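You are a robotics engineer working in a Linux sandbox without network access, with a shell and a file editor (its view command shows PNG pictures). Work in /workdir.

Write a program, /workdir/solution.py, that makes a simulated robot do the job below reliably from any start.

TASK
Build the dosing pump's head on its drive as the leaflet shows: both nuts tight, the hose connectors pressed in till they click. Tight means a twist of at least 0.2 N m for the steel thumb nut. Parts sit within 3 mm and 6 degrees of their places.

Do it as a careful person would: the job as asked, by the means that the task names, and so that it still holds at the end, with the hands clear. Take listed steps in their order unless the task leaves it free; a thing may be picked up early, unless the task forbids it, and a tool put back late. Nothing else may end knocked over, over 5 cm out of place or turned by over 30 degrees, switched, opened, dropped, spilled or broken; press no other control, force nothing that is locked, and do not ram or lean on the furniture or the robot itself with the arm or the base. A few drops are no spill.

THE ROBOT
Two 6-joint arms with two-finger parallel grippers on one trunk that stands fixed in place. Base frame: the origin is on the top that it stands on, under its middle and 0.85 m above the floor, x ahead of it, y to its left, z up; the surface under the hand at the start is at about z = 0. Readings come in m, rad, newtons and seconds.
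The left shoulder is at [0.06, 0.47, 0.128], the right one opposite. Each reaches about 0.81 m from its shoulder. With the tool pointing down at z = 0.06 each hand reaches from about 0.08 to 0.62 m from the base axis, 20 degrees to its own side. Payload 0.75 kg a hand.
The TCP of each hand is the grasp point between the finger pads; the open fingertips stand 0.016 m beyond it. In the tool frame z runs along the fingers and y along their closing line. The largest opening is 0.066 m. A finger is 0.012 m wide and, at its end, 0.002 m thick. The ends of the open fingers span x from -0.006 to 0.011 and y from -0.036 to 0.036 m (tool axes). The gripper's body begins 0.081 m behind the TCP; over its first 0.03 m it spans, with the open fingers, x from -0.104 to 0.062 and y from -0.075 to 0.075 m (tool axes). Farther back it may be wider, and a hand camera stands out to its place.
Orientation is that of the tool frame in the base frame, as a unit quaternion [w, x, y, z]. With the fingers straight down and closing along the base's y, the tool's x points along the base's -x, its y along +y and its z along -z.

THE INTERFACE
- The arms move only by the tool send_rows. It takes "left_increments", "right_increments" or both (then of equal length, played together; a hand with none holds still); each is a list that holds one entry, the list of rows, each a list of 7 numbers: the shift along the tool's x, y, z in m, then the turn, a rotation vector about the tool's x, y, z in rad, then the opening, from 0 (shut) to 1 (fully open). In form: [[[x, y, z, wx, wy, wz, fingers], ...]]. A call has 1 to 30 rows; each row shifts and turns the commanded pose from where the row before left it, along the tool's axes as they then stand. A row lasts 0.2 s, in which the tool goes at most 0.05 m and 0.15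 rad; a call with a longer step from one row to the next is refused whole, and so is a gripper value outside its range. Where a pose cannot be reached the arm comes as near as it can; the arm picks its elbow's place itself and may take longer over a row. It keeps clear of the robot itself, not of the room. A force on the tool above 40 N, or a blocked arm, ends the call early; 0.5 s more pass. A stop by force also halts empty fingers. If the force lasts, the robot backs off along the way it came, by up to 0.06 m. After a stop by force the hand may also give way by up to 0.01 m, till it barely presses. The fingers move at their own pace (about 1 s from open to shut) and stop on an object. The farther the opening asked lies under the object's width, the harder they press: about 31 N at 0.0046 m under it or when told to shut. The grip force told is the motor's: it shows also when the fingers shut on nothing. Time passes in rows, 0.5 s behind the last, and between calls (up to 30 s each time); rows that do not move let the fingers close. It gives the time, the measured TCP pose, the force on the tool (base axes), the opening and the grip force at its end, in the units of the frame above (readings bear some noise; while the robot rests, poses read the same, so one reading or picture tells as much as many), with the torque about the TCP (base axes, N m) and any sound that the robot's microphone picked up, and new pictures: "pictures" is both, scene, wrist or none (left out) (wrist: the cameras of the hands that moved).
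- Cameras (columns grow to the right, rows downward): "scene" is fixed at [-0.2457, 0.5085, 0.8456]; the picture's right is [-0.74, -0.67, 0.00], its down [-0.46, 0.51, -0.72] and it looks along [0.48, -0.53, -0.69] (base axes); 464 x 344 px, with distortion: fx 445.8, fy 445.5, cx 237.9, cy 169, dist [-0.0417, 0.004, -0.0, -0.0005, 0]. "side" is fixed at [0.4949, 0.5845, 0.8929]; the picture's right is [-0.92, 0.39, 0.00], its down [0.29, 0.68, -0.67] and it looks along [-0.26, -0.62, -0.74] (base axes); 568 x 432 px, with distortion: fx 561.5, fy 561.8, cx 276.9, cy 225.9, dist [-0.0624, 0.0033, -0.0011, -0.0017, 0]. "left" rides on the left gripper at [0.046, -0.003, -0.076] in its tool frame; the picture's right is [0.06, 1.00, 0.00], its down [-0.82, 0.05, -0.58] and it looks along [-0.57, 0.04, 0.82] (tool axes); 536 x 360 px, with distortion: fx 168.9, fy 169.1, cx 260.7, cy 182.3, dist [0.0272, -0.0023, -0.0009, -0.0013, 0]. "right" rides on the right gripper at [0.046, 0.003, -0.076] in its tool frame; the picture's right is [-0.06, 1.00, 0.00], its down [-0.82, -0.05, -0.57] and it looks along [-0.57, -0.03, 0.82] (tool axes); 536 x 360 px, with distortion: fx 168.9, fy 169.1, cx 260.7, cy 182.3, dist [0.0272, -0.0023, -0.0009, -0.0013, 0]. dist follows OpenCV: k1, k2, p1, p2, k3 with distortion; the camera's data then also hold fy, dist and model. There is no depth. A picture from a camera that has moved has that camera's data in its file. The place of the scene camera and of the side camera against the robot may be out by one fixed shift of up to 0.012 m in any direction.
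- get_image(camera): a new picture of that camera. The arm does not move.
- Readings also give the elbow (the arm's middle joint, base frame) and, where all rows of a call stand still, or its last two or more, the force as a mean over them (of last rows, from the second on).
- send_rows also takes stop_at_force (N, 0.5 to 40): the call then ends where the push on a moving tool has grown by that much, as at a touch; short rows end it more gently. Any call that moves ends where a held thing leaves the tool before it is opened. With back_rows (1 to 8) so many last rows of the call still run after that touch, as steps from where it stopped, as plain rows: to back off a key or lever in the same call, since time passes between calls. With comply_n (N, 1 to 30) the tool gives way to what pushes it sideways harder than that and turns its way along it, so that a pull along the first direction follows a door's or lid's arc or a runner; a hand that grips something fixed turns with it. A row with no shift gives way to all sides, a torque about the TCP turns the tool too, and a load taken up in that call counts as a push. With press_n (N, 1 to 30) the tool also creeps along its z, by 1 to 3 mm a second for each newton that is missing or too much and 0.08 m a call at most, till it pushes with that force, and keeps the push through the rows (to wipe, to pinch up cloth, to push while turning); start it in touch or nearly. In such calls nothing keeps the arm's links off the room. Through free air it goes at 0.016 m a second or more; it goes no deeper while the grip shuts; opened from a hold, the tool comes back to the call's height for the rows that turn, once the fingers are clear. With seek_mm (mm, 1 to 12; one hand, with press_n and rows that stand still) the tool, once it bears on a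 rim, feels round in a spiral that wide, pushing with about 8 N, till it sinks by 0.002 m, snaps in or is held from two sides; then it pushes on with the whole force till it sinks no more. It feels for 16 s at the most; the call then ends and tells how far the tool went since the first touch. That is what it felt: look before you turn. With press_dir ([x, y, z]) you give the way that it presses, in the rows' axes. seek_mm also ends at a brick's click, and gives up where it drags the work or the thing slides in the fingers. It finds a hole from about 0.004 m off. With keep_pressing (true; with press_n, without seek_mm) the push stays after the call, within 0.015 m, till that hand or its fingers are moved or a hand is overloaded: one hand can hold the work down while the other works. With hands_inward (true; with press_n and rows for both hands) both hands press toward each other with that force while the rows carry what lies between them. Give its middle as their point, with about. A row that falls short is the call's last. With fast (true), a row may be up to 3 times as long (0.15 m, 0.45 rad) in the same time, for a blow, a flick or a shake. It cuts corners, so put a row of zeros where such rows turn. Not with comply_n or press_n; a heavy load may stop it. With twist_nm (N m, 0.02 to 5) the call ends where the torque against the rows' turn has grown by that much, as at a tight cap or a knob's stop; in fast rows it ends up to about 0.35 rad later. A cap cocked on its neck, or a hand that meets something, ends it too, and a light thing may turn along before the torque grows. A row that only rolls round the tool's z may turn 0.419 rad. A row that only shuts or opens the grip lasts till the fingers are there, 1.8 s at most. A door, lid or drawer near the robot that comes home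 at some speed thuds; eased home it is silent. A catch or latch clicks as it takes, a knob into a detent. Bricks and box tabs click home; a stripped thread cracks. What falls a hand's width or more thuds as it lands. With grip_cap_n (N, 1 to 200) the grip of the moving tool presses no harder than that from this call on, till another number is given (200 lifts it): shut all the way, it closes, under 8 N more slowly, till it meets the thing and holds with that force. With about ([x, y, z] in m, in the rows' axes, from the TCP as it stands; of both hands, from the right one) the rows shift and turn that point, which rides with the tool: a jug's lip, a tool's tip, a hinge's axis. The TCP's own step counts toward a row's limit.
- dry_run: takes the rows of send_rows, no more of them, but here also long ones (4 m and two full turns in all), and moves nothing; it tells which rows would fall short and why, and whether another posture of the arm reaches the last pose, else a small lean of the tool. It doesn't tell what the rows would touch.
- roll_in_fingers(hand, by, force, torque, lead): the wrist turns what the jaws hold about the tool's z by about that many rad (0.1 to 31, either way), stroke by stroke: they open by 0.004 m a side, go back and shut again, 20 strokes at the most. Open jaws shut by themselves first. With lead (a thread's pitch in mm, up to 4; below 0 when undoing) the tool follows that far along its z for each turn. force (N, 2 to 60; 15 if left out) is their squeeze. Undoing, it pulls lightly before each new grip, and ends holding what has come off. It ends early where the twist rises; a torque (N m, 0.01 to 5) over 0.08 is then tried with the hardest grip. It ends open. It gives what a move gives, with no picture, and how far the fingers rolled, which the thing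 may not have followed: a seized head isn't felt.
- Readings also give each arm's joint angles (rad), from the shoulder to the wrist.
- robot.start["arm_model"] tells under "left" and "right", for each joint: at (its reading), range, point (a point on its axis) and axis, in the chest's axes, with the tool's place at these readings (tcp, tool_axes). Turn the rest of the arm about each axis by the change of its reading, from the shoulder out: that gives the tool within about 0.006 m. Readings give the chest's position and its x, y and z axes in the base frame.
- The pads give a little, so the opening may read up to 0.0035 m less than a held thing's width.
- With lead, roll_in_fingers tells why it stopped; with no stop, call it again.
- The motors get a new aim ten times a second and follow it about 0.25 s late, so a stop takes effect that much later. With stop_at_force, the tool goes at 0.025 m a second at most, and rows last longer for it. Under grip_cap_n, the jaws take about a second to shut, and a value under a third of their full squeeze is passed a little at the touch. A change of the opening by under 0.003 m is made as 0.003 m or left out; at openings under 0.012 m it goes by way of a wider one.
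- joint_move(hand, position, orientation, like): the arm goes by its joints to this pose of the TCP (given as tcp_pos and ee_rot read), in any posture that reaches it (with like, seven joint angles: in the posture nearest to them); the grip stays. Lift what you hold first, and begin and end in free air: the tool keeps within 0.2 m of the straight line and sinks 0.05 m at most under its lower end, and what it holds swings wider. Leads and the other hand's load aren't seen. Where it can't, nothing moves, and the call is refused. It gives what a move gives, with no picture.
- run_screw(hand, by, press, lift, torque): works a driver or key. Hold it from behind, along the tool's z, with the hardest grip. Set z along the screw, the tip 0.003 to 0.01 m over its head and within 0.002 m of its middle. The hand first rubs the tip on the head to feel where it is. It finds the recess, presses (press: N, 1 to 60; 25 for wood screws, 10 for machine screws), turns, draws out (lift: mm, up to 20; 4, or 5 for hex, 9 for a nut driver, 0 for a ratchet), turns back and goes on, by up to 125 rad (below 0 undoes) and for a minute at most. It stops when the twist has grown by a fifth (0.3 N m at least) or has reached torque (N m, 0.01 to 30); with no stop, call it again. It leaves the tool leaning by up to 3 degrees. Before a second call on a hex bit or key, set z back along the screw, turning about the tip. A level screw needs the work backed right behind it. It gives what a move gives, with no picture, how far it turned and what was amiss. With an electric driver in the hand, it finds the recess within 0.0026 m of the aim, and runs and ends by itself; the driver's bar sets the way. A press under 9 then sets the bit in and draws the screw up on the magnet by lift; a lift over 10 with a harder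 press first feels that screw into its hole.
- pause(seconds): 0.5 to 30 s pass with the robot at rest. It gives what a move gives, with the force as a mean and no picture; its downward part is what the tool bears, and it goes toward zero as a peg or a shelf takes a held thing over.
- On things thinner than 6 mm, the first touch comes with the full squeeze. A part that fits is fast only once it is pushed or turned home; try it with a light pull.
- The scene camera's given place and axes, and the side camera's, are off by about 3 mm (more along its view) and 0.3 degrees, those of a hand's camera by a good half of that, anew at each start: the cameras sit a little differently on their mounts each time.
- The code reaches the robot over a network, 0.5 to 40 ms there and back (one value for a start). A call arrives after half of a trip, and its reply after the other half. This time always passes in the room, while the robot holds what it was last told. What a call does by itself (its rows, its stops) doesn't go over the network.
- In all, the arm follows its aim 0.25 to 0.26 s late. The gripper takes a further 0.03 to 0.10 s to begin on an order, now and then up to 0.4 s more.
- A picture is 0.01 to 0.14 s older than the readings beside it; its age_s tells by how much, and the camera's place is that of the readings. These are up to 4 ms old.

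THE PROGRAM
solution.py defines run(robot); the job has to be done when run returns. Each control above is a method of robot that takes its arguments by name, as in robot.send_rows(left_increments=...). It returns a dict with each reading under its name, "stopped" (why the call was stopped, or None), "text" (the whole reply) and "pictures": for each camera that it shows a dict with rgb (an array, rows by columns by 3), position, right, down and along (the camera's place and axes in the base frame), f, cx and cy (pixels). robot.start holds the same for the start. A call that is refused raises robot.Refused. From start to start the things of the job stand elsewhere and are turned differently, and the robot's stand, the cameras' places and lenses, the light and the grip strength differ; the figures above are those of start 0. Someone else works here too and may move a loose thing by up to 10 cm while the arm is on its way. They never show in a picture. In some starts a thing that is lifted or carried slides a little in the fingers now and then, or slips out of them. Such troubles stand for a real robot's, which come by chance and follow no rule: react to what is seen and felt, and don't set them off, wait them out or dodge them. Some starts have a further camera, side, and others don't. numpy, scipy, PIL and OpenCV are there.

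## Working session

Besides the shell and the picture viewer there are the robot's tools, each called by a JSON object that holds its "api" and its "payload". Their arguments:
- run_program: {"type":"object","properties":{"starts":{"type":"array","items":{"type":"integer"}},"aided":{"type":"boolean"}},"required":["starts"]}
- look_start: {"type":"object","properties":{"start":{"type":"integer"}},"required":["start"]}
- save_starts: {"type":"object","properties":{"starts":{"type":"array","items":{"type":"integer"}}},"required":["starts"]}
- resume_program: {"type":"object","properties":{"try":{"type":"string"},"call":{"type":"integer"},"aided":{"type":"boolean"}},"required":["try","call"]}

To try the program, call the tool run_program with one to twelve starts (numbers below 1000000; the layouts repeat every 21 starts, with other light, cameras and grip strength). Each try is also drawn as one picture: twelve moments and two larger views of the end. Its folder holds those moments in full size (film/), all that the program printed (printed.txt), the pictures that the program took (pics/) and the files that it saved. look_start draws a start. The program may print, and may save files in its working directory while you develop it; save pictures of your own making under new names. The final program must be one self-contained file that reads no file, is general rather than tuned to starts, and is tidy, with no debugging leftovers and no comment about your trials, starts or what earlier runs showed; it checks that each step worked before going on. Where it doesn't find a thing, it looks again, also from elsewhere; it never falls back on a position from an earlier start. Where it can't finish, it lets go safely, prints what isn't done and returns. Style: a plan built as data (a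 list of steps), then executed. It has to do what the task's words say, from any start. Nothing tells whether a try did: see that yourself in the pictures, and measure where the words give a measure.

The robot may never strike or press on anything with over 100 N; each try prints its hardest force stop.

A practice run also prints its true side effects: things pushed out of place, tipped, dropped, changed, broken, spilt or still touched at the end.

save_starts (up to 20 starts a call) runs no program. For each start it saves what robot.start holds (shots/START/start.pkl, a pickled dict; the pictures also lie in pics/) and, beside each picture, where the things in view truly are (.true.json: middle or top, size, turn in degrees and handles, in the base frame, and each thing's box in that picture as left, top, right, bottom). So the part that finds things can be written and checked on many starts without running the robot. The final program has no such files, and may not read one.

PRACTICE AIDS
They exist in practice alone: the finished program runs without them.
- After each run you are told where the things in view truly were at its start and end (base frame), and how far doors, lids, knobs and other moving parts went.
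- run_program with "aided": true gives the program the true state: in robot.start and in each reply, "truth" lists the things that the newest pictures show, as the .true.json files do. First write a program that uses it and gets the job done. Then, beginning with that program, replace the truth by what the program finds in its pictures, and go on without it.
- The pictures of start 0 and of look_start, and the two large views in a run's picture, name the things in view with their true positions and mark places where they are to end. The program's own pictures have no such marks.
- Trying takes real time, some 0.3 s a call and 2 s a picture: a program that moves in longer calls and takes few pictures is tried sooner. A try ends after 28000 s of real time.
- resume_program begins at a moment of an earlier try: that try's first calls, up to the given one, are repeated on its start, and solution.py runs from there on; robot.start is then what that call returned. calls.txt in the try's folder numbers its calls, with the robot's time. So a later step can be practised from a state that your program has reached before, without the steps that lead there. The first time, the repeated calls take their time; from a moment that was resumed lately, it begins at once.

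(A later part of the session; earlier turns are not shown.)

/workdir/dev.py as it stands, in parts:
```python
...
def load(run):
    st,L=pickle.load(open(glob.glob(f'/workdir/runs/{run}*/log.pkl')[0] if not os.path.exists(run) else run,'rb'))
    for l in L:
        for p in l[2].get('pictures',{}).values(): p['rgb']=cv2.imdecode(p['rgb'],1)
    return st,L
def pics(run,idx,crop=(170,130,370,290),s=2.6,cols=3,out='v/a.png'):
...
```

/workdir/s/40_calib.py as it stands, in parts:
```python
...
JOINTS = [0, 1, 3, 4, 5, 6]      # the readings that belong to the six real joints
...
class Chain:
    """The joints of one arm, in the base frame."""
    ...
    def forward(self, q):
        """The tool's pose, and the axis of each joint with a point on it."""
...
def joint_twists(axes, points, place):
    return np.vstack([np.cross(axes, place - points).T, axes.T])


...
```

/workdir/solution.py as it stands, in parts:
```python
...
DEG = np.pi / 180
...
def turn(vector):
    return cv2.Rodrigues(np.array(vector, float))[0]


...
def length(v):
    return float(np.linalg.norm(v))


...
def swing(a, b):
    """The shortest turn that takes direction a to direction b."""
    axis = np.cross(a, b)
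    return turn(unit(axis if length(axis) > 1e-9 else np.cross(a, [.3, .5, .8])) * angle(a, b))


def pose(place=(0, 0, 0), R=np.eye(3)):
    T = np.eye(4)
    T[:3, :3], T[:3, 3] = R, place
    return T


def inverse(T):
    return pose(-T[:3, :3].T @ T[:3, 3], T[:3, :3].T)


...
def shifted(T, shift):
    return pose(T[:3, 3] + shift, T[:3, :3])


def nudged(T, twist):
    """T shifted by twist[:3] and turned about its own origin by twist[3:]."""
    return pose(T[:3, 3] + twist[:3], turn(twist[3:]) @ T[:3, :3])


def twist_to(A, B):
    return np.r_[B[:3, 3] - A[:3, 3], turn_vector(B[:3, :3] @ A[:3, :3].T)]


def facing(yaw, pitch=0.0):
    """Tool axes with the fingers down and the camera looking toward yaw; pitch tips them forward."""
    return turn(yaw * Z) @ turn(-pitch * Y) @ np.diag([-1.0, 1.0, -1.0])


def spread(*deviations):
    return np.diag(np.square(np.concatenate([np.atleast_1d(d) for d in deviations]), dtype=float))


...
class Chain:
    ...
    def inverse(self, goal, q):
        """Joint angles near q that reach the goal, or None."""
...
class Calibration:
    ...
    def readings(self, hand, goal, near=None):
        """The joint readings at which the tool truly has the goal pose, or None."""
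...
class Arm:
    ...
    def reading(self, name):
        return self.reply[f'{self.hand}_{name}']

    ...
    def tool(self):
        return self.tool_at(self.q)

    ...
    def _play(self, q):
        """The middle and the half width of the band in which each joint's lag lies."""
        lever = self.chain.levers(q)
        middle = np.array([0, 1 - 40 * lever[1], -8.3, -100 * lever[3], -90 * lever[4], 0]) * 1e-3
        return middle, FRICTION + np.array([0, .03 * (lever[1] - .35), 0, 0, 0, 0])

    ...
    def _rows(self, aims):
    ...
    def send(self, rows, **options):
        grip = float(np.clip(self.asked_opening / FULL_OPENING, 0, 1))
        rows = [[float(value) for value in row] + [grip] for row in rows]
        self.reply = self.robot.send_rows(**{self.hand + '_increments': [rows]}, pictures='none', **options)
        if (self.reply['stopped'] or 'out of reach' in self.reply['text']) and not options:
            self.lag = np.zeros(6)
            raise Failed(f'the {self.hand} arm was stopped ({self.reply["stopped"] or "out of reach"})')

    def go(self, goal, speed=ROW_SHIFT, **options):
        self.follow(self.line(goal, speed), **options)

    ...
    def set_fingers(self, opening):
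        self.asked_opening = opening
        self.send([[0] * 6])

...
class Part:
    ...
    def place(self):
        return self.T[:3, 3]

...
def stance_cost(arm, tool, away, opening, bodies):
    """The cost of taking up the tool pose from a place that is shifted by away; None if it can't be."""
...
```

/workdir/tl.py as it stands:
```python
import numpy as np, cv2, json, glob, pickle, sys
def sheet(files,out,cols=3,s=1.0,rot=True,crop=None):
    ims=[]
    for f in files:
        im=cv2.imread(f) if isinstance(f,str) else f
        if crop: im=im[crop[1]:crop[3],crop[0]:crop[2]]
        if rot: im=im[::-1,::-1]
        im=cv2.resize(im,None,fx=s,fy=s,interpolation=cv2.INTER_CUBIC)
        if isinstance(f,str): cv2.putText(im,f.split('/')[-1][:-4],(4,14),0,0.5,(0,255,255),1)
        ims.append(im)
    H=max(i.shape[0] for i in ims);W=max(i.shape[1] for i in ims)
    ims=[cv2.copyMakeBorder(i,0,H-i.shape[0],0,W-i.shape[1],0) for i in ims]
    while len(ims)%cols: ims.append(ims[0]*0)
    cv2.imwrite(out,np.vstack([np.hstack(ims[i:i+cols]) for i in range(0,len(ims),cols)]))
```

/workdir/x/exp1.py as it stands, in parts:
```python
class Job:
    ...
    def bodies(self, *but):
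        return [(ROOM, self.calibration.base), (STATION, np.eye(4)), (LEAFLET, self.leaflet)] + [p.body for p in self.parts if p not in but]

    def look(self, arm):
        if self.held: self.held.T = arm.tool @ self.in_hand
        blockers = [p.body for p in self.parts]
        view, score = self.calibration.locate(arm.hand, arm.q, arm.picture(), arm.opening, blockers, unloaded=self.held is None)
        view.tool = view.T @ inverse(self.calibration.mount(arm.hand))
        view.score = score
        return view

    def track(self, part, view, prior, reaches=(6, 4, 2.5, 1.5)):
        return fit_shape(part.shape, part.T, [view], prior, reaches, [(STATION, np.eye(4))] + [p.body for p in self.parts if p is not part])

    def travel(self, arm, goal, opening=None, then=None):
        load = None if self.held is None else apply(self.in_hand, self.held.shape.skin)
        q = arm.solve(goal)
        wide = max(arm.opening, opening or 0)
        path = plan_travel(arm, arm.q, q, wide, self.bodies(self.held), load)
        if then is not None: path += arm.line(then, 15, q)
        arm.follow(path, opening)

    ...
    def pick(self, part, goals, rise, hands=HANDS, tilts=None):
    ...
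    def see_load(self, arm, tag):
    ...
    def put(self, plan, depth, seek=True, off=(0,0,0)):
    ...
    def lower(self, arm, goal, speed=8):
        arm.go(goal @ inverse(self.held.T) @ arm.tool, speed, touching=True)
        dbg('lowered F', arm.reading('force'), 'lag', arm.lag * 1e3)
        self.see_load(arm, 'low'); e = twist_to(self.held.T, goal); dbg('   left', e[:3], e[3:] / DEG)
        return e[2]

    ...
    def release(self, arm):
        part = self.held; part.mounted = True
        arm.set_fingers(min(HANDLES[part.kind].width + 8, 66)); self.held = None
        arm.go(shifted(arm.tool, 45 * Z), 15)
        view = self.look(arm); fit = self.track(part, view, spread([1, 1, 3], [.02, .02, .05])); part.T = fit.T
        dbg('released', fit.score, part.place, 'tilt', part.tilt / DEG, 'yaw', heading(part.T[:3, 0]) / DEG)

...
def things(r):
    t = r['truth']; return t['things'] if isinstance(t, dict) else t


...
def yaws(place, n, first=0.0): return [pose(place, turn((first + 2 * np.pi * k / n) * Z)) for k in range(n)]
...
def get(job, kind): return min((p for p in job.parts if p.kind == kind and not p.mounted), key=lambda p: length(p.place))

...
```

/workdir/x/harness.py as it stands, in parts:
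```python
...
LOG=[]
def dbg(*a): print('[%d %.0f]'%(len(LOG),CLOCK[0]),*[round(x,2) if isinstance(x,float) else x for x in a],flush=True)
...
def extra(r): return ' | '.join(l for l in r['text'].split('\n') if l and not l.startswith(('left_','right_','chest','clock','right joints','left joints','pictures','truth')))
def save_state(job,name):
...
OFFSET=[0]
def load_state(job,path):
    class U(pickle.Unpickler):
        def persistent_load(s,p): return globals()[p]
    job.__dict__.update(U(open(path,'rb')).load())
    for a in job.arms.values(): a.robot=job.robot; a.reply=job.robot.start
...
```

{"api": "resume_program", "payload": {"try": "017_start4", "call": 269, "aided": true}}

```text
start 4: the program ran to its end; ended at 365 s after 20 calls; force stops 1, the hardest at 40 N; side effects: pump board is still touched; picture: runs/020_start4/film.png
truly, at the start (base frame, m): pump drive middle [0.325, -0.09, 0.067], turned -90.0 degrees; pump rotor middle [0.408, -0.218, 0.025], turned 14.0 degrees; pump roller middle [0.352, -0.312, 0.017], turned -118.0 degrees; pump roller middle [0.465, -0.059, 0.009], turned 25.0 degrees; pump roller middle [0.32, -0.199, 0.017], turned -160.0 degrees; pump roller middle [0.317, -0.379, 0.017], turned -136.0 degrees; rotor disc middle [0.412, -0.318, 0.013], turned 85.0 degrees; tube cassette middle [0.393, 0.135, 0.038], turned -62.0 degrees; pump cover middle [0.187, 0.14, 0.021], turned 60.0 degrees; steel thumb nut middle [0.165, -0.189, 0.008], turned 145.0 degrees; hose connector middle [0.274, -0.366, 0.015], turned -4.0 degrees; steel thumb nut middle [0.177, -0.031, 0.011], turned 126.0 degrees; hose connector middle [0.271, -0.322, 0.015], turned 25.0 degrees; water bottle cap middle [0.52,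 0.49, 0.164], turned -85.0 degrees; small beaker middle [0.39, 0.495, 0.034], turned -120.0 degrees; lab beaker middle [0.38, 0.39, 0.048], turned -70.0 degrees
truly, at the end (base frame, m): pump drive middle [0.325, -0.091, 0.067], turned -91.0 degrees; pump rotor middle [0.329, -0.091, 0.088], turned -1.0 degrees; pump roller middle [0.309, -0.091, 0.089], turned 135.0 degrees; rotor disc middle [0.329, -0.091, 0.102], turned 90.0 degrees; tube cassette middle [0.322, -0.091, 0.1], turned -91.0 degrees; pump cover middle [0.33, -0.091, 0.122], turned 89.0 degrees; steel thumb nut middle [0.329, -0.14, 0.123], turned 87.0 degrees; hose connector middle [0.275, -0.365, 0.015], turned -4.0 degrees; steel thumb nut middle [0.177, -0.03, 0.011], turned 128.0 degrees; hose connector middle [0.271, -0.322, 0.015], turned 25.0 degrees; pump kit board middle [0.31, -0.09, 0.01], turned -90.0 degrees; tube stopper middle [0.221, 0.457, 0.107], turned -93.0 degrees; lab beaker middle [0.38, 0.39, 0.048], turned -70.0 degrees; tube stopper middle [0.222, 0.481, 0.107], turned -90.0 degrees; blank tube middle [0.222, 0.377, 0.055], turned -90.0 degrees; glass test tube middle [0.247, 0.428, 0.055], turned -90.0 degrees
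[-2.2  -3.    7.    0.1  -0.05  0.03] tool [ 0.63 -0.99 -3.91]
[5 346] (0, 0, -8) lag [ 5.34  8.71 -0.22  2.72 -9.75  2.22] W [-2.9 -2.4 12.5 -0.1  0.2  0. ] tool [ 0.63 -0.99 -3.91]
[6 347] (0, 0, -11) lag [  5.34  15.09   2.81   2.72 -19.18   2.22] W [-8.2  -6.2  20.9  -0.2   0.27  0.02] tool [ 0.63 -0.99 -3.91]
[7 348] (6, 0, -11) lag [ -4.28  20.88  -8.04   2.71 -24.11  -7.4 ] W [-19.4  -11.6   28.    -0.07  -0.04   0.  ] tool [ 0.9 -0.8 -4.3]
[8 350] (-6, 0, -11) lag [ 15.23   7.38  12.36   2.73 -12.03  11.1 ] W [ 2.9  -1.4  19.9  -0.26  0.41  0.03] tool [ 0.2  -1.3  -4.47]
[9 351] (0, 0, -11) lag [ 5.34 19.09 -4.19  2.72 -8.18  1.22] W [-9.9  -7.5  20.5  -0.07  0.01  0.06] tool [ 0.56 -1.04 -4.12]
[10 352] (0, 8, -11) lag [ 20.19  22.47 -11.4    7.74 -21.34  13.05] W [-16.6  -15.1   26.6   -0.04   0.14   0.06] tool [ 0.14 -0.99 -4.52]
[11 353] (0, -8, -11) lag [-10.98   7.01  14.4   -0.3  -14.69 -12.09] W [-1.2   1.4  21.3  -0.33  0.42  0.03] tool [ 0.71 -1.24 -4.12]
[12 354] (0, 0, -11) lag [  5.34  17.09  -0.19   2.72 -14.18   2.22] W [-12.2  -11.7   24.5   -0.05   0.13   0.05] tool [ 0.67 -0.96 -3.9 ]
[13 355] (0, 0, -5) lag [ 5.34  0.41 -1.35  2.72 -2.31  1.22] W [-6.4  -6.4  11.7   0.07 -0.05  0.04] tool [ 0.76 -0.9  -4.16]
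[14 356] (0, 0, 0) lag [ 2.37 -9.93 -6.77  2.64  3.47 -2.71] W [-2.9  -2.9   0.    0.09 -0.25  0.04] tool [-1.49 -1.19 -4.15]
[17 362] (0, 0, -5) lag [ -2.34  14.3   -1.42  -0.75 -14.59   4.66] W [-7.8  -6.6  20.5  -0.18  0.11 -0.07] tool [-0.17  0.49  0.94]
[18 363] (0, 0, -8) lag [ -2.34  22.42   0.9   -6.96 -21.97  13.74] W [-12.2   -8.2   30.3   -0.25   0.3   -0.15] tool [0.07 0.48 1.07]
[19 364] (0, 0, -11) lag [ -2.34  30.63   3.12 -13.35 -29.27  21.97] W [-14.5  -10.8   34.8   -0.14   0.36  -0.04] tool [0.31 0.48 1.21]
Traceback (most recent call last):
  File "solution.py", line 1056, in run
    try: main(r)
         ~~~~^^^
  File "solution.py", line 1250, in main
    arm.send(arm._rows([arm.chain.forward(a)[0] for a in (aim, new)]) + [[0] * 6] * 2); aim = new
    ~~~~~~~~^^^^^^^^^^^^^^^^^^^^^^^^^^^^^^^^^^^^^^^^^^^^^^^^^^^^^^^^^^^^^^^^^^^^^^^^^^
  File "solution.py", line 790, in send
    raise Failed(f'the {self.hand} arm was stopped ({self.reply["stopped"] or "out of reach"})')
<run_path>.Failed: the right arm was stopped (stopped in row 2 (right hand): the force on the tool passed its limit at 40 N (the readings are from after the stop); the commanded pose is now the measured one)
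real 59 in calls 59 pictures 0 0
```

```bash
cd /workdir && cat > t3.py <<'E'
from dev import *
import re
st,L=load('020')
st0,_=load('010_start4') if os.path.exists('runs/010_start4') else (None,None)
ch=Chain(st0,'right')
lines=[l for l in open('runs/020_start4/printed.txt') if 'lag' in l]
rows=[]
for l in lines:
    i=int(l[1:].split()[0]); lag=np.array(re.search(r'lag \[(.*?)\]',l).group(1).split(),float)
    r=L[i-1][2]; q=np.array(r['right_joint angles'])[JOINTS]; W=np.r_[r['right_force'],r['right_wrist_torque']]
    T,ax,pt=ch.forward(q); J=joint_twists(ax,pt,T[:3,3]); J[:3]/=1000
    tau=-J.T@W; rows.append(np.r_[lag,tau]); print(i,lag,tau)
rows=np.array(rows)
for j in range(6):
    A=np.c_[rows[:,j],np.arange(len(rows))<11,np.arange(len(rows))>=11]; c=np.linalg.lstsq(A,rows[:,6+j],rcond=None)[0]; print(j,'kp',c[0]*1000,c[1:],np.std(A@c-rows[:,6+j]))
E
python t3.py
```

```text
4 [ 5.34  2.41 -3.35  2.72 -0.31  2.22] [ 0.38  2.23  0.41  0.14 -0.58  0.03]
5 [ 5.34  8.71 -0.22  2.72 -9.75  2.22] [ 0.09  3.85  1.32 -0.02 -0.94 -0.01]
6 [  5.34  15.09   2.81   2.72 -19.18   2.22] [ 0.06  6.06  0.7   0.02 -2.33  0.01]
7 [ -4.28  20.88  -8.04   2.71 -24.11  -7.4 ] [-0.7   7.67 -2.03 -0.24 -4.49 -0.  ]
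8 [ 15.23   7.38  12.36   2.73 -12.03  11.1 ] [ 0.98  6.76  4.89  0.34 -0.07  0.02]
9 [ 5.34 19.09 -4.19  2.72 -8.18  1.22] [ 0.04  5.98  0.08  0.1  -2.44  0.06]
10 [ 20.19  22.47 -11.4    7.74 -21.34  13.05] [ 0.83  7.04 -2.4   0.4  -4.55  0.06]
11 [-10.98   7.01  14.4   -0.3  -14.69 -12.09] [-0.69  7.04  4.51 -0.34 -0.49  0.02]
12 [  5.34  17.09  -0.19   2.72 -14.18   2.22] [ 0.78  6.89 -0.7   0.36 -3.37  0.04]
13 [ 5.34  0.41 -1.35  2.72 -2.31  1.22] [ 0.47  3.34 -0.56  0.23 -1.67  0.04]
14 [ 2.37 -9.93 -6.77  2.64  3.47 -2.71] [ 0.19 -0.16 -1.3   0.2  -0.55  0.05]
17 [ -2.34  14.3   -1.42  -0.75 -14.59   4.66] [ 0.27  5.64  0.72  0.38 -2.17  0.04]
18 [ -2.34  22.42   0.9   -6.96 -21.97  13.74] [-0.12  8.35  1.32  0.37 -2.93  0.03]
19 [ -2.34  30.63   3.12 -13.35 -29.27  21.97] [ 0.01  9.57  1.09  0.4  -3.46  0.09]
0 kp 58.82359442557258 [-0.07  0.19] 0.24050667869636058
1 kp 216.48560095500628 [2.98 2.99] 1.1154452056264026
2 kp 281.91738444204657 [0.6 0.8] 0.6352500890727398
3 kp 23.845395128253525 [0.04 0.55] 0.18962030525524318
4 kp 120.97452202837522 [-0.6 -0.2] 1.0045919618288883
5 kp 1.3966174698509761 [0.03 0.03] 0.020133734319435503
```

```bash
cd /workdir
cat > x/m4.py <<'E'
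KP = np.array([45, 265, 230, 40, 60, 7.])
def push(arm, goal, force, rows=4):
    q = arm.calibration.readings(arm.hand, goal, arm.q); T, axes, points = arm.chain.forward(q)
    tau = force * joint_twists(axes, points, T[:3, 3] + 15 * T[:3, 2]).T @ np.r_[0, 0, -1e-3, 0, 0, 0]
    start = arm.q + arm.lag; aim = q + arm._play(q)[0] + tau / KP
    arm.send(arm._rows([arm.chain.forward(start + s * (aim - start))[0] for s in np.linspace(0, 1, rows + 1)]) + [[0] * 6] * 2, stop_at_force=None) if 0 else arm.send(arm._rows([arm.chain.forward(start + s * (aim - start))[0] for s in np.linspace(0, 1, rows + 1)]) + [[0] * 6] * 2)
    arm.lag = aim - arm.q
def main(robot):
    job = Job.__new__(Job); job.robot = robot; OFFSET[0] = 269
    load_state(job, '/workdir/runs/017_start4/state_turned.pkl')
    arm = job.arms['right']
    def true(): dbg('      true', [(t['centre'], t['tilt']) for t in things(LOG[-1][2]) if 'conn' in t['name'] and t['centre'][2] > .1])
    for p in job.parts:
        if p.kind == 'nut' and p.place[2] > 100: p.mounted = True
        if p.kind == 'connector': p.T = pose(p.place, turn(np.pi / 2 * Z) @ p.T[:3, :3]); dbg(p.place, p.T[:3, 2])
    arm.set_fingers(36); arm.lag = np.zeros(6); arm.go(shifted(arm.tool, 40 * Z), 15)
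    con = min((p for p in job.parts if p.kind == 'connector'), key=lambda p: p.place[1])
    plan = job.pick(con, yaws((-52, -46, 117), 24), 34, ['right'])
    over = job.put(plan, 10)
    seat = pose(plan.goal[:3, 3], over[:3, :3])
    job.lower(arm, shifted(seat, 6 * Z), 4); true()
    for f in (2, 5):
        push(arm, shifted(seat, 5 * Z) @ inverse(job.in_hand), f); job.see_load(arm, 'push %d' % f); true()
    arm.go(arm.tool)
    arm.set_fingers(22); job.held = None
    arm.go(shifted(arm.tool, -35 * arm.tool[:3, 2]), 15)
    view = job.look(arm); fit = job.track(con, view, spread([1, 1, 2], [.1, .1, .001])); con.T = fit.T; dbg('standing', fit.score, con.place, con.tilt / DEG); true()
    save_state(job, 'standing')
    options = [pose((-52, -46, con.place[2] - 5.5 + 18) - facing(y * DEG)[:, 0], facing(y * DEG)) for y in range(0, 360, 15)]
    costs = [stance_cost(arm, T, 32 * Z, 23, job.bodies(con)) for T in options]; dbg(costs)
    T = options[int(np.argmin([99 if c is None else c for c in costs]))]
    job.travel(arm, shifted(T, 32 * Z), 23, shifted(T, 12 * Z))
    for k in range(3):
        view = job.look(arm); fit = job.track(con, view, spread([1, 1, 1], [.05, .05, .001])); e = twist_to(view.tool, T); dbg('above', view.score, fit.score, fit.T[:3, 3], e[:3]); con.T = fit.T; true()
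        if length(e[:3]) < 1.3: break
        arm.go(nudged(arm.tool, e), 8)
    arm.set_fingers(0); dbg('grip', arm.opening); job.held, job.in_hand = con, inverse(view.tool) @ con.T
    job.see_load(arm, 'gripped'); true(); save_state(job, 'regripped')
    T = nudged(arm.tool, e * [1, 1, 0, 1, 1, 1])
    for f in (6, 10, 14, 18, 22, 26, 30):
        push(arm, shifted(T, (arm.tool[2, 3] - T[2, 3]) * Z), f); dbg('push', f, extra(arm.reply), arm.reading('force'), twist_to(T, arm.tool)[:3], twist_to(T, arm.tool)[3:] / DEG); done = 'click' in arm.reply['text']
        job.see_load(arm, '    pressed'); true()
        if done: break
    arm.go(arm.tool); job.release(arm); true()
E
cat s/[0-9]*.py x/harness.py x/exp1.py x/m4.py > solution.py
```

```text
(no output)
```

{"api": "resume_program", "payload": {"try": "017_start4", "call": 269, "aided": true}}

```text
start 4: the program ran to its end; ended at 388 s after 51 calls; force stops 0; side effects: none; picture: runs/021_start4/film.png
truly, at the start (base frame, m): pump drive middle [0.325, -0.09, 0.067], turned -90.0 degrees; pump rotor middle [0.408, -0.218, 0.025], turned 14.0 degrees; pump roller middle [0.352, -0.312, 0.017], turned -118.0 degrees; pump roller middle [0.465, -0.059, 0.009], turned 25.0 degrees; pump roller middle [0.32, -0.199, 0.017], turned -160.0 degrees; pump roller middle [0.317, -0.379, 0.017], turned -136.0 degrees; rotor disc middle [0.412, -0.318, 0.013], turned 85.0 degrees; tube cassette middle [0.393, 0.135, 0.038], turned -62.0 degrees; pump cover middle [0.187, 0.14, 0.021], turned 60.0 degrees; steel thumb nut middle [0.165, -0.189, 0.008], turned 145.0 degrees; hose connector middle [0.274, -0.366, 0.015], turned -4.0 degrees; steel thumb nut middle [0.177, -0.031, 0.011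], turned 126.0 degrees; hose connector middle [0.271, -0.322, 0.015], turned 25.0 degrees; water bottle cap middle [0.52, 0.49, 0.164], turned -85.0 degrees; small beaker middle [0.39, 0.495, 0.034], turned -120.0 degrees; lab beaker middle [0.38, 0.39, 0.048], turned -70.0 degrees
truly, at the end (base frame, m): pump drive middle [0.324, -0.091, 0.067], turned -91.0 degrees; pump rotor middle [0.329, -0.091, 0.088], turned -1.0 degrees; pump roller middle [0.329, -0.112, 0.089], turned 58.0 degrees; pump roller middle [0.309, -0.091, 0.089], turned 135.0 degrees; rotor disc middle [0.329, -0.091, 0.102], turned 90.0 degrees; tube cassette middle [0.322, -0.091, 0.1], turned -91.0 degrees; pump cover middle [0.33, -0.091, 0.122], turned 89.0 degrees; steel thumb nut middle [0.329, -0.14, 0.123], turned 87.0 degrees; hose connector middle [0.121, -0.176, 0.007], turned -120.0 degrees; steel thumb nut middle [0.176, -0.03, 0.011], turned 128.0 degrees; hose connector middle [0.271, -0.322, 0.015], turned 25.0 degrees; pump kit board middle [0.31, -0.09, 0.01], turned -90.0 degrees; tube stopper middle [0.221, 0.457, 0.107], turned -93.0 degrees; lab beaker middle [0.38, 0.39, 0.048], turned -70.0 degrees; tube stopper middle [0.222, 0.481, 0.107], turned -90.0 degrees; blank tube middle [0.222, 0.377, 0.055], turned -90.0 degrees
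 np.float64(1.5068937643442673), np.float64(1.849673838717461), np.float64(2.8372232950697365), np.float64(3.8378285637770464), None, np.float64(3.6368889772175708), np.float64(2.725236395661938), np.float64(1.9577926510014478), np.float64(1.8703356881010946), np.float64(1.7457688346093296), np.float64(1.5327817568015312), np.float64(1.3340602905794454)]
[29 370] above 0.8 0.0 [-53.15 -45.42 125.15] [ -0.32  -0.59 -13.57]
[29 370]       true []
[31 371] above 0.73 0.0 [-53.15 -45.37 125.15] [ 0.25  0.03 -0.57]
[31 371]       true []
[32 372] grip 0.0
[33 372] gripped st 0.89 fit 0.0 0 slip [-0.  0.  0.] [0. 0. 0.] vis-read [ 0.48  0.17 -0.01] at [-53.1  -45.13 123.66] tilt 0.55
[33 372]       true []
[33 372] == state regripped call 302
[34 374] push 6  [0.3, 1.0, 1.3] [-0.71 -0.73 -0.87] [ 0.    0.1  -0.11]
[35 374]     pressed st 0.89 fit 0.0 0 slip [ 0.  0. -0.] [0. 0. 0.] vis-read [ 0.57  0.19 -0.15] at [-53.5  -45.85 122.64] tilt 0.36
[35 374]       true []
[36 376] push 10  [1.0, 0.7, 3.1] [-0.8  -2.32 -3.91] [-0.43  0.38 -0.22]
[37 376]     pressed st 0.91 fit 0.0 0 slip [-0.  0. -0.] [0. 0. 0.] vis-read [-0.01  0.21 -0.62] at [-54.26 -47.54 119.16] tilt 0.3
[37 376]       true []
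[38 378] push 14  [0.7, 2.3, 5.6] [ -1.89  -3.22 -10.47] [-1.12  0.7  -0.08]
[39 378]     pressed st 0.96 fit 0.0 0 slip [0. 0. 0.] [0. 0. 0.] vis-read [ 0.25  0.17 -0.18] at [-55.15 -48.62 113.04] tilt 0.92
[39 378]       true []
[40 379] push 18  [0.2, 0.5, 20.6] [ -1.99  -3.34 -10.29] [-0.76  0.2  -0.07]
[41 379]     pressed st 0.94 fit 0.0 0 slip [ 0.  0. -0.] [0. 0. 0.] vis-read [ 0.24  0.17 -0.34] at [-55.15 -48.66 113.04] tilt 0.49
[41 379]       true []
[42 381] push 22  [-3.4, -4.7, 23.5] [ -1.77  -3.01 -10.3 ] [-0.66  0.14 -0.07]
[43 381]     pressed st 0.94 fit 0.0 0 slip [-0.  0.  0.] [0. 0. 0.] vis-read [ 0.05 -0.16 -0.31] at [-55.11 -48.65 113.06] tilt 0.45
[43 381]       true []
[44 383] push 26  [-0.8, -1.4, 29.3] [-1.82 -3.07 -9.79] [-0.57  0.07 -0.07]
[45 383]     pressed st 0.94 fit 0.0 0 slip [0. 0. 0.] [0. 0. 0.] vis-read [ 0.1  -0.08 -0.79] at [-55.1  -48.62 113.09] tilt 0.41
[45 383]       true []
[46 385] push 30  [-2.4, -1.4, 33.1] [-1.6  -2.74 -9.79] [-0.47  0.01 -0.07]
[47 385]     pressed st 0.94 fit 0.0 0 slip [ 0.  0. -0.] [0. 0. 0.] vis-read [-0.06 -0.4  -0.74] at [-55.04 -48.59 113.14] tilt 0.37
[47 385]       true []
[51 388] released 0.0 [-55.03 -48.59 113.16] tilt 0.37 yaw 30.74
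[51 388]       true []
real 131 in calls 129 pictures 22 20
```

```bash
cd /workdir && sed -n '12,80p' runs/021_start4/printed.txt | cut -c1-220
```

```text
[13 355]    err [-1.31  0.29  0.17] [ 0.15  0.04 -0.  ]
[15 356] over st 0.69 fit 0.76 36 slip [ 0.11 -0.    0.02] [ 0.15  0.33 -0.45] vis-read [-0.51 -0.57 -2.02] at [-52.5  -46.78 129.59] tilt 0.52
[15 356]    err [0.5  0.78 1.41] [ 0.5  -0.13  0.  ]
[17 357] over st 0.69 fit 0.8 36 slip [ 0.05 -0.   -0.08] [-0.08 -0.1   0.24] vis-read [-0.41 -0.68 -2.  ] at [-51.68 -46.49 130.46] tilt 0.1
[17 357]    err [-0.32  0.49  0.54] [ 0.08  0.06 -0.  ]
[18 359] lowered F [-3.2, -0.9, 7.8] lag [  3.2    0.7    5.65 -13.26  -4.46  14.1 ]
[19 359] low st 0.69 fit 0.75 32 slip [-0.13  0.02  0.04] [-0.05 -0.36  0.13] vis-read [-0.36 -0.54 -1.67] at [-51.73 -44.29 126.48] tilt 0.74
[19 359]    left [-0.27 -1.71 -3.48] [-0.61  0.43 -0.15]
[19 359]       true [([0.278, -0.136, 0.126], 2)]
[21 360] push 2 st 0.67 fit 0.76 29 slip [-0.06  0.01 -0.17] [-0.15 -0.49  0.45] vis-read [-0.43 -0.7  -2.06] at [-52.72 -44.83 125.3 ] tilt 0.72
[21 360]       true [([0.277, -0.137, 0.124], 1)]
[23 362] push 5 st 0.68 fit 0.77 29 slip [ 0.04 -0.03 -0.22] [-0.01 -0.51  0.03] vis-read [-0.53 -0.61 -2.16] at [-53.03 -45.6  124.95] tilt 0.69
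[23 362]       true [([0.277, -0.137, 0.124], 1)]
[27 366] standing 0.04 [-53.13 -45.42 125.15] 0.67
[27 366]       true []
[27 366] == state standing call 296
[27 366] [np.float64(1.2808099323621889), np.float64(1.2279522583859819), np.float64(1.3234753757934454), np.float64(1.431761796211599), np.float64(1.468518097326432), np.float64(1.520787234433762), np.float64(1.50105654
[29 370] above 0.8 0.0 [-53.15 -45.42 125.15] [ -0.32  -0.59 -13.57]
[29 370]       true []
[31 371] above 0.73 0.0 [-53.15 -45.37 125.15] [ 0.25  0.03 -0.57]
[31 371]       true []
[32 372] grip 0.0
[33 372] gripped st 0.89 fit 0.0 0 slip [-0.  0.  0.] [0. 0. 0.] vis-read [ 0.48  0.17 -0.01] at [-53.1  -45.13 123.66] tilt 0.55
[33 372]       true []
[33 372] == state regripped call 302
[34 374] push 6  [0.3, 1.0, 1.3] [-0.71 -0.73 -0.87] [ 0.    0.1  -0.11]
[35 374]     pressed st 0.89 fit 0.0 0 slip [ 0.  0. -0.] [0. 0. 0.] vis-read [ 0.57  0.19 -0.15] at [-53.5  -45.85 122.64] tilt 0.36
[35 374]       true []
[36 376] push 10  [1.0, 0.7, 3.1] [-0.8  -2.32 -3.91] [-0.43  0.38 -0.22]
[37 376]     pressed st 0.91 fit 0.0 0 slip [-0.  0. -0.] [0. 0. 0.] vis-read [-0.01  0.21 -0.62] at [-54.26 -47.54 119.16] tilt 0.3
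[37 376]       true []
[38 378] push 14  [0.7, 2.3, 5.6] [ -1.89  -3.22 -10.47] [-1.12  0.7  -0.08]
[39 378]     pressed st 0.96 fit 0.0 0 slip [0. 0. 0.] [0. 0. 0.] vis-read [ 0.25  0.17 -0.18] at [-55.15 -48.62 113.04] tilt 0.92
[39 378]       true []
[40 379] push 18  [0.2, 0.5, 20.6] [ -1.99  -3.34 -10.29] [-0.76  0.2  -0.07]
[41 379]     pressed st 0.94 fit 0.0 0 slip [ 0.  0. -0.] [0. 0. 0.] vis-read [ 0.24  0.17 -0.34] at [-55.15 -48.66 113.04] tilt 0.49
[41 379]       true []
[42 381] push 22  [-3.4, -4.7, 23.5] [ -1.77  -3.01 -10.3 ] [-0.66  0.14 -0.07]
[43 381]     pressed st 0.94 fit 0.0 0 slip [-0.  0.  0.] [0. 0. 0.] vis-read [ 0.05 -0.16 -0.31] at [-55.11 -48.65 113.06] tilt 0.45
[43 381]       true []
[44 383] push 26  [-0.8, -1.4, 29.3] [-1.82 -3.07 -9.79] [-0.57  0.07 -0.07]
[45 383]     pressed st 0.94 fit 0.0 0 slip [0. 0. 0.] [0. 0. 0.] vis-read [ 0.1  -0.08 -0.79] at [-55.1  -48.62 113.09] tilt 0.41
[45 383]       true []
[46 385] push 30  [-2.4, -1.4, 33.1] [-1.6  -2.74 -9.79] [-0.47  0.01 -0.07]
[47 385]     pressed st 0.94 fit 0.0 0 slip [ 0.  0. -0.] [0. 0. 0.] vis-read [-0.06 -0.4  -0.74] at [-55.04 -48.59 113.14] tilt 0.37
[47 385]       true []
[51 388] released 0.0 [-55.03 -48.59 113.16] tilt 0.37 yaw 30.74
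[51 388]       true []
real 131 in calls 129 pictures 22 20
```

```bash
cd /workdir && python -c "
from dev import *
pics('021',[19,21,23,27],crop=(190,140,350,280),s=3,cols=4)
st,L=load('021')
for i in range(22,27): print(i+1,L[i][0],[np.round(r,4).tolist() for r in L[i][1].get('right_increments',[[]])[0]][:4],L[i][2]['text'].split('\n')[0][:200],[l for l in L[i][2]['text'].split('\n') if 'sound' in l or 'hear' in l],L[i][2].get('right_tcp_pos'),L[i][2].get('right_force'))
"; ls runs/021_start4/film
```

```text
23 get_image [] taken [] None None
24 send_rows [[-0.0042, 0.0006, -0.0028, -0.006, -0.0128, -0.0008, 0.0], [0.0, 0.0, 0.0, 0.0, 0.0, 0.0, 0.0]] clock: 363.2 [] [0.2667, -0.1471, 0.136] [1.3, 4.1, 2.5]
25 send_rows [[0.0, 0.0, 0.0, 0.0, 0.0, 0.0, 0.3333]] clock: 364.2 ['heard: thud'] [0.267, -0.1483, 0.1354] [-0.8, 0.8, 2.4]
26 send_rows [[-0.0027, 0.0018, -0.0162, -0.0121, -0.009, -0.0017, 0.3333], [0.0006, 0.0001, -0.0113, -0.0005, 0.0013, -0.0009, 0.3333], [0.0003, 0.0001, -0.0068, -0.0002, 0.0005, -0.0005, 0.3333], [0.0002, 0.0, -0.0034, -0.0002, 0.0005, -0.0003, 0.3333]] clock: 365.7 [] [0.2447, -0.1608, 0.1604] [2.6, 7.6, -0.9]
27 get_image [] taken [] None None
00_339s.png
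01_339s.png
02_357s.png
03_357s.png
04_357s.png
05_357s.png
06_378s.png
07_378s.png
08_378s.png
09_378s.png
10_388s.png
11_388s.png
```

View /workdir/v/a.png

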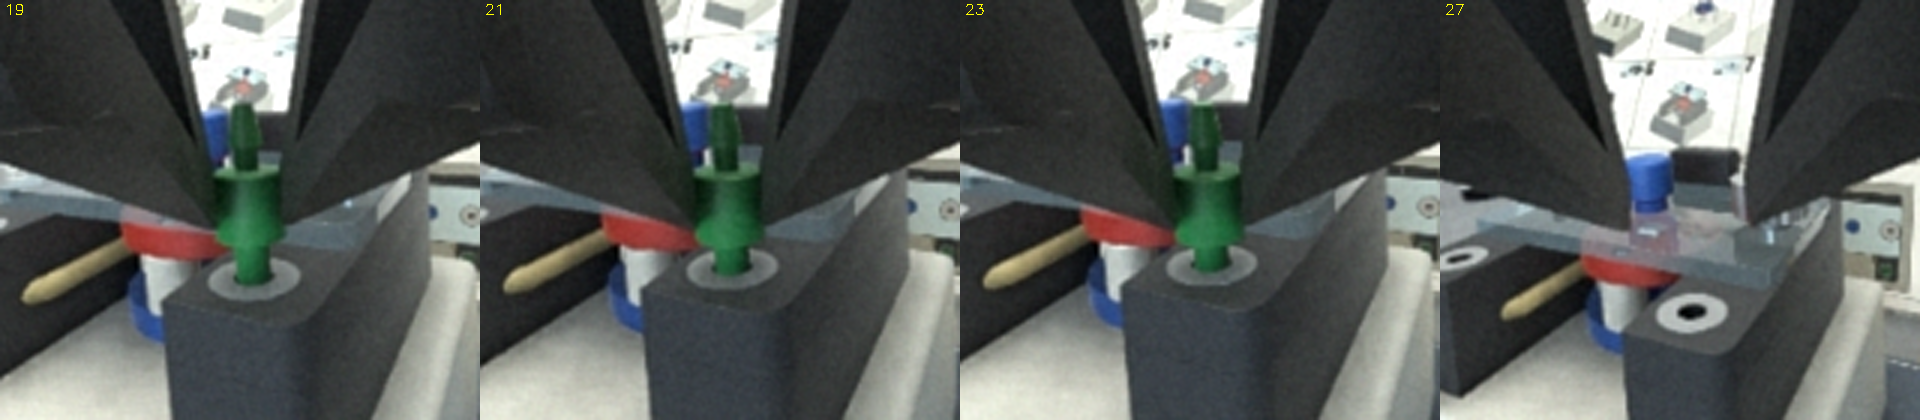

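```bash
cd /workdir
cat > x/m4.py <<'E'
KP = np.array([45, 265, 230, 40, 60, 7.])
def push(arm, goal, force, rows=3):
    q = arm.calibration.readings(arm.hand, goal, arm.q); T, axes, points = arm.chain.forward(q)
    tau = force * joint_twists(axes, points, T[:3, 3] + 15 * T[:3, 2]).T @ np.r_[0, 0, -1e-3, 0, 0, 0]
    start = arm.q + arm.lag; aim = q + arm._play(q)[0] + tau / KP
    arm.send(arm._rows([arm.chain.forward(start + s * (aim - start))[0] for s in np.linspace(0, 1, rows + 1)]) + [[0] * 6] * 2)
    arm.lag = aim - arm.q
def main(robot):
    job = Job.__new__(Job); job.robot = robot; OFFSET[0] = 269
    load_state(job, '/workdir/runs/017_start4/state_turned.pkl')
    arm = job.arms['right']
    def true(): dbg('      true', [(t['centre'], t['tilt']) for t in things(LOG[-1][2]) if 'conn' in t['name'] and t['centre'][2] > .1])
    for p in job.parts:
        if p.kind == 'nut' and p.place[2] > 100: p.mounted = True
        if p.kind == 'connector': p.T = pose(p.place, turn(np.pi / 2 * Z) @ p.T[:3, :3])
    arm.set_fingers(36); arm.lag = np.zeros(6); arm.go(shifted(arm.tool, 40 * Z), 15)
    def press(con, seat, forces):
        corr = np.zeros(3)
        for f in forces:
            goal = pose(np.r_[seat[:2, 3], con.place[2]] + corr, swing(con.T[:3, 2], Z) @ con.T[:3, :3])
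            push(arm, goal @ inverse(con.T) @ arm.tool, f); dbg('push', f, extra(arm.reply), arm.reading('force'), 'lag', arm.lag * 1e3); done = 'click' in arm.reply['text']
            job.see_load(arm, '   '); true()
            corr[:2] -= .6 * (con.place[:2] - seat[:2, 3])
            if done: return True
    for port, way in (((-52, -46), 'A'), ((-52, 46), 'B')):
        con = min((p for p in job.parts if p.kind == 'connector' and not p.mounted), key=lambda p: p.place[1])
        plan = job.pick(con, yaws((*port, 117), 24), 34, ['right'])
        over = job.put(plan, 10)
        seat = pose(plan.goal[:3, 3], over[:3, :3])
        job.lower(arm, shifted(seat, 6 * Z), 4); true()
        if way == 'A':
            press(con, seat, (4, 7, 10, 13, 16, 19, 22, 25, 28)); push(arm, arm.tool, 3); job.release(arm); true(); continue
        press(con, seat, (4, 7, 10)); push(arm, arm.tool, 3)
        arm.set_fingers(22); job.held = None; dbg(extra(arm.reply))
        arm.go(shifted(arm.tool, -35 * arm.tool[:3, 2]), 15)
        view = job.look(arm); fit = job.track(con, view, spread([1, 1, 2], [.1, .1, .001])); con.T = fit.T; dbg('standing', fit.score, con.place, con.tilt / DEG); true()
        if fit.score < .4: return
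        options = [pose((*port, con.place[2] - 5.5 + 18) - facing(y * DEG)[:, 0], facing(y * DEG)) for y in range(0, 360, 15)]
        costs = [stance_cost(arm, T, 32 * Z, 23, job.bodies(con)) for T in options]
        T = options[int(np.argmin([99 if c is None else c for c in costs]))]
        job.travel(arm, shifted(T, 32 * Z), 23, T)
        for k in range(3):
            view = job.look(arm); fit = job.track(con, view, spread([1, 1, 1], [.05, .05, .001])); e = twist_to(view.tool, T); dbg('above', view.score, fit.score, fit.T[:3, 3], e[:3]); con.T = fit.T; true()
            if length(e[:3]) < 1.3: break
            arm.go(nudged(arm.tool, e), 8)
        arm.set_fingers(0); dbg('grip', arm.opening); job.held, job.in_hand = con, inverse(view.tool) @ con.T
        job.see_load(arm, 'gripped'); true(); save_state(job, 'regripped')
        press(con, seat, (6, 10, 14, 18, 22, 26, 30)); push(arm, arm.tool, 3); job.release(arm); true()
E
cat s/[0-9]*.py x/harness.py x/exp1.py x/m4.py > solution.py
```

```text
(no output)
```

{"api": "resume_program", "payload": {"try": "017_start4", "call": 269, "aided": true}}

```text
start 4: the program ran to its end; ended at 376 s after 39 calls; force stops 0; side effects: none; picture: runs/022_start4/film.png
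truly, at the start (base frame, m): pump drive middle [0.325, -0.09, 0.067], turned -90.0 degrees; pump rotor middle [0.408, -0.218, 0.025], turned 14.0 degrees; pump roller middle [0.352, -0.312, 0.017], turned -118.0 degrees; pump roller middle [0.465, -0.059, 0.009], turned 25.0 degrees; pump roller middle [0.32, -0.199, 0.017], turned -160.0 degrees; pump roller middle [0.317, -0.379, 0.017], turned -136.0 degrees; rotor disc middle [0.412, -0.318, 0.013], turned 85.0 degrees; tube cassette middle [0.393, 0.135, 0.038], turned -62.0 degrees; pump cover middle [0.187, 0.14, 0.021], turned 60.0 degrees; steel thumb nut middle [0.165, -0.189, 0.008], turned 145.0 degrees; hose connector middle [0.274, -0.366, 0.015], turned -4.0 degrees; steel thumb nut middle [0.177, -0.031, 0.011], turned 126.0 degrees; hose connector middle [0.271, -0.322, 0.015], turned 25.0 degrees; water bottle cap middle [0.52, 0.49, 0.164], turned -85.0 degrees; small beaker middle [0.39, 0.495, 0.034], turned -120.0 degrees; lab beaker middle [0.38, 0.39, 0.048], turned -70.0 degrees
truly, at the end (base frame, m): pump drive middle [0.324, -0.091, 0.067], turned -91.0 degrees; pump rotor middle [0.329, -0.091, 0.088], turned -1.0 degrees; pump roller middle [0.309, -0.091, 0.089], turned 135.0 degrees; rotor disc middle [0.329, -0.091, 0.102], turned 90.0 degrees; tube cassette middle [0.322, -0.092, 0.1], turned -91.0 degrees; pump cover middle [0.33, -0.091, 0.122], turned 89.0 degrees; steel thumb nut middle [0.329, -0.14, 0.123], turned 87.0 degrees; hose connector middle [0.277, -0.137, 0.117], turned -137.0 degrees; steel thumb nut middle [0.176, -0.03, 0.011], turned 127.0 degrees; hose connector middle [0.271, -0.322, 0.015], turned 25.0 degrees; pump kit board middle [0.31, -0.09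, 0.01], turned -90.0 degrees; tube stopper middle [0.221, 0.457, 0.107], turned -93.0 degrees; lab beaker middle [0.38, 0.39, 0.048], turned -70.0 degrees; tube stopper middle [0.222, 0.481, 0.107], turned -90.0 degrees; blank tube middle [0.222, 0.377, 0.055], turned -90.0 degrees; glass test tube middle [0.247, 0.428, 0.055], turned -90.0 degrees
0.277, -0.137, 0.125], 1)]
[22 362] push 10  [1.1, 4.2, 5.0] lag [-3.04  2.64  5.96  5.42  6.42  5.58]
[23 362]     st 0.7 fit 0.68 30 slip [-0.19  0.04 -0.17] [-0.13 -0.18  0.39] vis-read [-0.47 -0.54 -1.75] at [-54.31 -46.78 124.23] tilt 0.83
[23 362]       true [([0.276, -0.138, 0.123], 6)]
[24 364] push 13  [-1.9, 1.5, 10.0] lag [-7.   13.33  7.98  6.35  5.76  5.95]
[25 364]     st 0.7 fit 0.72 28 slip [ 0.    0.08 -0.1 ] [-0.19 -0.26  0.56] vis-read [-0.46 -0.41 -1.45] at [-54.56 -46.66 123.67] tilt 1.14
[25 364]       true [([0.276, -0.138, 0.123], 7)]
[26 365] push 16  [-3.3, 0.3, 13.7] lag [-10.27  24.61   7.44  13.1   12.25   5.01]
[27 365]     st 0.75 fit 0.72 28 slip [0.08 0.03 0.  ] [-0.12 -0.01  0.34] vis-read [-0.71 -0.5  -1.65] at [-55.32 -46.31 123.33] tilt 1.1
[27 365]       true [([0.276, -0.138, 0.122], 7)]
[28 367] push 19  [-5.6, -2.5, 18.7] lag [-20.14  27.49  13.81  11.9    1.91   1.65]
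[29 367]     st 0.75 fit 0.7 28 slip [-0.1  -0.03 -0.1 ] [-0.05 -0.17  0.16] vis-read [-0.42 -0.51 -1.49] at [-55.29 -45.96 122.72] tilt 0.93
[29 367]       true [([0.276, -0.138, 0.122], 7)]
[30 369] push 22  [-6.6, -1.2, 24.1] lag [-21.68  34.89  16.72  15.37   3.63  -1.82]
[31 369]     st 0.77 fit 0.6 26 slip [-0.07  0.07 -0.05] [ 0.03 -0.13 -0.09] vis-read [-0.68 -0.43 -2.04] at [-54.81 -46.05 121.6 ] tilt 1.09
[31 369]       true [([0.276, -0.138, 0.121], 6)]
[32 370] push 25 heard: snap [-4.8, 4.7, 22.1] lag [-23.74  30.22  21.97  15.96   6.97   1.01]
[33 370]     st 0.8 fit 0.71 16 slip [-0.13 -0.06 -0.06] [-0.1  -0.02  0.29] vis-read [-0.8  -0.3  -1.49] at [-54.02 -45.34 117.91] tilt 1.5
[33 370]       true [([0.277, -0.138, 0.117], 3)]
[34 372] push 28  [-7.8, 0.6, 29.6] lag [-25.46  43.33  31.36  11.26   5.94   5.14]
[35 372]     st 0.78 fit 0.74 16 slip [-0.38  0.01 -0.16] [ 0.   -0.01 -0.01] vis-read [-0.67 -0.52 -2.04] at [-53.12 -44.65 117.81] tilt 1.6
[35 372]       true [([0.277, -0.137, 0.117], 0)]
[39 376] released 0.67 [-52.62 -45.06 119.58] tilt 1.63 yaw 32.33
[39 376]       true [([0.277, -0.137, 0.117], 0)]
Traceback (most recent call last):
  File "solution.py", line 1056, in run
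    try: main(r)
         ~~~~^^^
  File "solution.py", line 1261, in main
    plan = job.pick(con, yaws((*port, 117), 24), 34, ['right'])
  File "solution.py", line 1107, in pick
    arm = plan.arm; self.park(arm); grip = part.T @ plan.grip
          ^^^^^^^^
AttributeError: 'NoneType' object has no attribute 'arm'
real 134 in calls 132 pictures 17 17
```

```bash
cd /workdir && cat runs/022_start4/printed.txt | sed -e 's/slip.*at /at /' | grep -v "err \|over" | head -60 | cut -c1-170
```

```text
[2 341] plan connector right cost 10.23 q [ 0.82  0.26  2.17 -0.4   1.34 -0.41] [ 1.25 -0.15  2.33 -1.09  0.57  1.62] 0.4
[4 345] ends [0.7957254054618874, 0.61090063002259]
[7 347] grip 12.2 32.8
[9 349] lifted st 0.95 fit 0.78 34 at [ -54.34 -275.24   43.97] tilt 88.45
[16 357] lowered F [-4.1, -1.7, 7.8] lag [ -0.43   3.44   3.41 -14.05  -1.52  13.15]
[17 357] low st 0.67 fit 0.74 31 at [-52.01 -44.58 126.68] tilt 0.75
[17 357]    left [ 0.01 -1.42 -3.68] [-0.66  0.35 -0.25]
[17 357]       true [([0.278, -0.137, 0.126], 1)]
[18 359] push 4  [1.9, 3.2, 0.9] lag [-0.91 -7.28 -2.87 16.7   7.16 -9.8 ]
[19 359]     st 0.68 fit 0.76 31 at [-52.32 -44.73 126.27] tilt 0.57
[19 359]       true [([0.277, -0.137, 0.125], 1)]
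[20 361] push 7  [1.5, 4.4, 4.7] lag [-0.41 -3.92  2.58 14.07 10.39 -7.35]
[21 361]     st 0.68 fit 0.77 31 at [-52.48 -45.13 126.16] tilt 0.65
[21 361]       true [([0.277, -0.137, 0.125], 1)]
[22 362] push 10  [1.1, 4.2, 5.0] lag [-3.04  2.64  5.96  5.42  6.42  5.58]
[23 362]     st 0.7 fit 0.68 30 at [-54.31 -46.78 124.23] tilt 0.83
[23 362]       true [([0.276, -0.138, 0.123], 6)]
[24 364] push 13  [-1.9, 1.5, 10.0] lag [-7.   13.33  7.98  6.35  5.76  5.95]
[25 364]     st 0.7 fit 0.72 28 at [-54.56 -46.66 123.67] tilt 1.14
[25 364]       true [([0.276, -0.138, 0.123], 7)]
[26 365] push 16  [-3.3, 0.3, 13.7] lag [-10.27  24.61   7.44  13.1   12.25   5.01]
[27 365]     st 0.75 fit 0.72 28 at [-55.32 -46.31 123.33] tilt 1.1
[27 365]       true [([0.276, -0.138, 0.122], 7)]
[28 367] push 19  [-5.6, -2.5, 18.7] lag [-20.14  27.49  13.81  11.9    1.91   1.65]
[29 367]     st 0.75 fit 0.7 28 at [-55.29 -45.96 122.72] tilt 0.93
[29 367]       true [([0.276, -0.138, 0.122], 7)]
[30 369] push 22  [-6.6, -1.2, 24.1] lag [-21.68  34.89  16.72  15.37   3.63  -1.82]
[31 369]     st 0.77 fit 0.6 26 at [-54.81 -46.05 121.6 ] tilt 1.09
[31 369]       true [([0.276, -0.138, 0.121], 6)]
[32 370] push 25 heard: snap [-4.8, 4.7, 22.1] lag [-23.74  30.22  21.97  15.96   6.97   1.01]
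[33 370]     st 0.8 fit 0.71 16 at [-54.02 -45.34 117.91] tilt 1.5
[33 370]       true [([0.277, -0.138, 0.117], 3)]
[34 372] push 28  [-7.8, 0.6, 29.6] lag [-25.46  43.33  31.36  11.26   5.94   5.14]
[35 372]     st 0.78 fit 0.74 16 at [-53.12 -44.65 117.81] tilt 1.6
[35 372]       true [([0.277, -0.137, 0.117], 0)]
[39 376] released 0.67 [-52.62 -45.06 119.58] tilt 1.63 yaw 32.33
[39 376]       true [([0.277, -0.137, 0.117], 0)]
Traceback (most recent call last):
  File "solution.py", line 1056, in run
    try: main(r)
         ~~~~^^^
  File "solution.py", line 1261, in main
    plan = job.pick(con, yaws((*port, 117), 24), 34, ['right'])
  File "solution.py", line 1107, in pick
    arm = plan.arm; self.park(arm); grip = part.T @ plan.grip
          ^^^^^^^^
AttributeError: 'NoneType' object has no attribute 'arm'
real 134 in calls 132 pictures 17 17
```

```bash
cd /workdir
cat x/m2.py; cat t2.py | head -30; ls runs | tr '\n' ' '
```

```text
def main(robot):
    job = Job(robot); cal = job.calibration
    for h, pts in (('left', [(440, 130), (350, 110), (250, 110), (150, 130), (None, 0)]), ('right', [(440, -230), (350, -260), (250, -290), (150, -300), (240, -110), (420, -100), (None, 0)])):
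        arm = job.arms[h]
        for x, y in pts:
            goal = pose((x, y, 200), facing(0)) if x else pose((380, 470 if h == 'left' else -400, 240), facing(0))
            q = arm.solve(goal)
            if q is None: print('no', x, y); continue
            arm.follow(arm.sweep(q), 66)
            if x: arm.picture()
    robot.get_image(camera='scene')
from dev import *
exec(open('x/harness.py').read()); exec(open('x/exp1.py').read())
st,L=load('017_start4')
class R: start=st
job=Job.__new__(Job); job.robot=R; load_state(job,'runs/017_start4/state_turned.pkl'); cal=job.calibration
ims=[]
for i in (49,58,61):
    r=L[i-2][2]; q=np.array(r['right_joint angles'])[JOINTS]
    view,sc=cal.locate('right',q,L[i-1][2]['pictures']['right'],1000*r['right_opening'],[],False)
    tr=[t for t in L[i-1][2]['truth'] if 'conn' in t['name']]; print(i,sc,[(t['centre'],t['yaw']) for t in tr])
    ps=from_truth(job,tr); ims.append(overlay(view,[p.body for p in ps]+[(STATION,np.eye(4))],4,(ps[0].place,520,480),str(i)))
sheet(ims,'v/a.png',3,1,rot=False)
003_start3 004_start0 005_start0 006_start21 007_start0 008_start0 008_start7 009_start0 009_start12 010_start0 010_start11 010_start12 010_start14 010_start18 010_start19 010_start2 010_start3 010_start4 010_start5 010_start6 010_start9 011_start12 011_start4 011_start9 012_start12 012_start4 012_start9 013_start12 013_start4 014_start4 015_start4 016_start4 017_start4 018_start4 019_start4 020_start4 021_start4 022_start4 
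```

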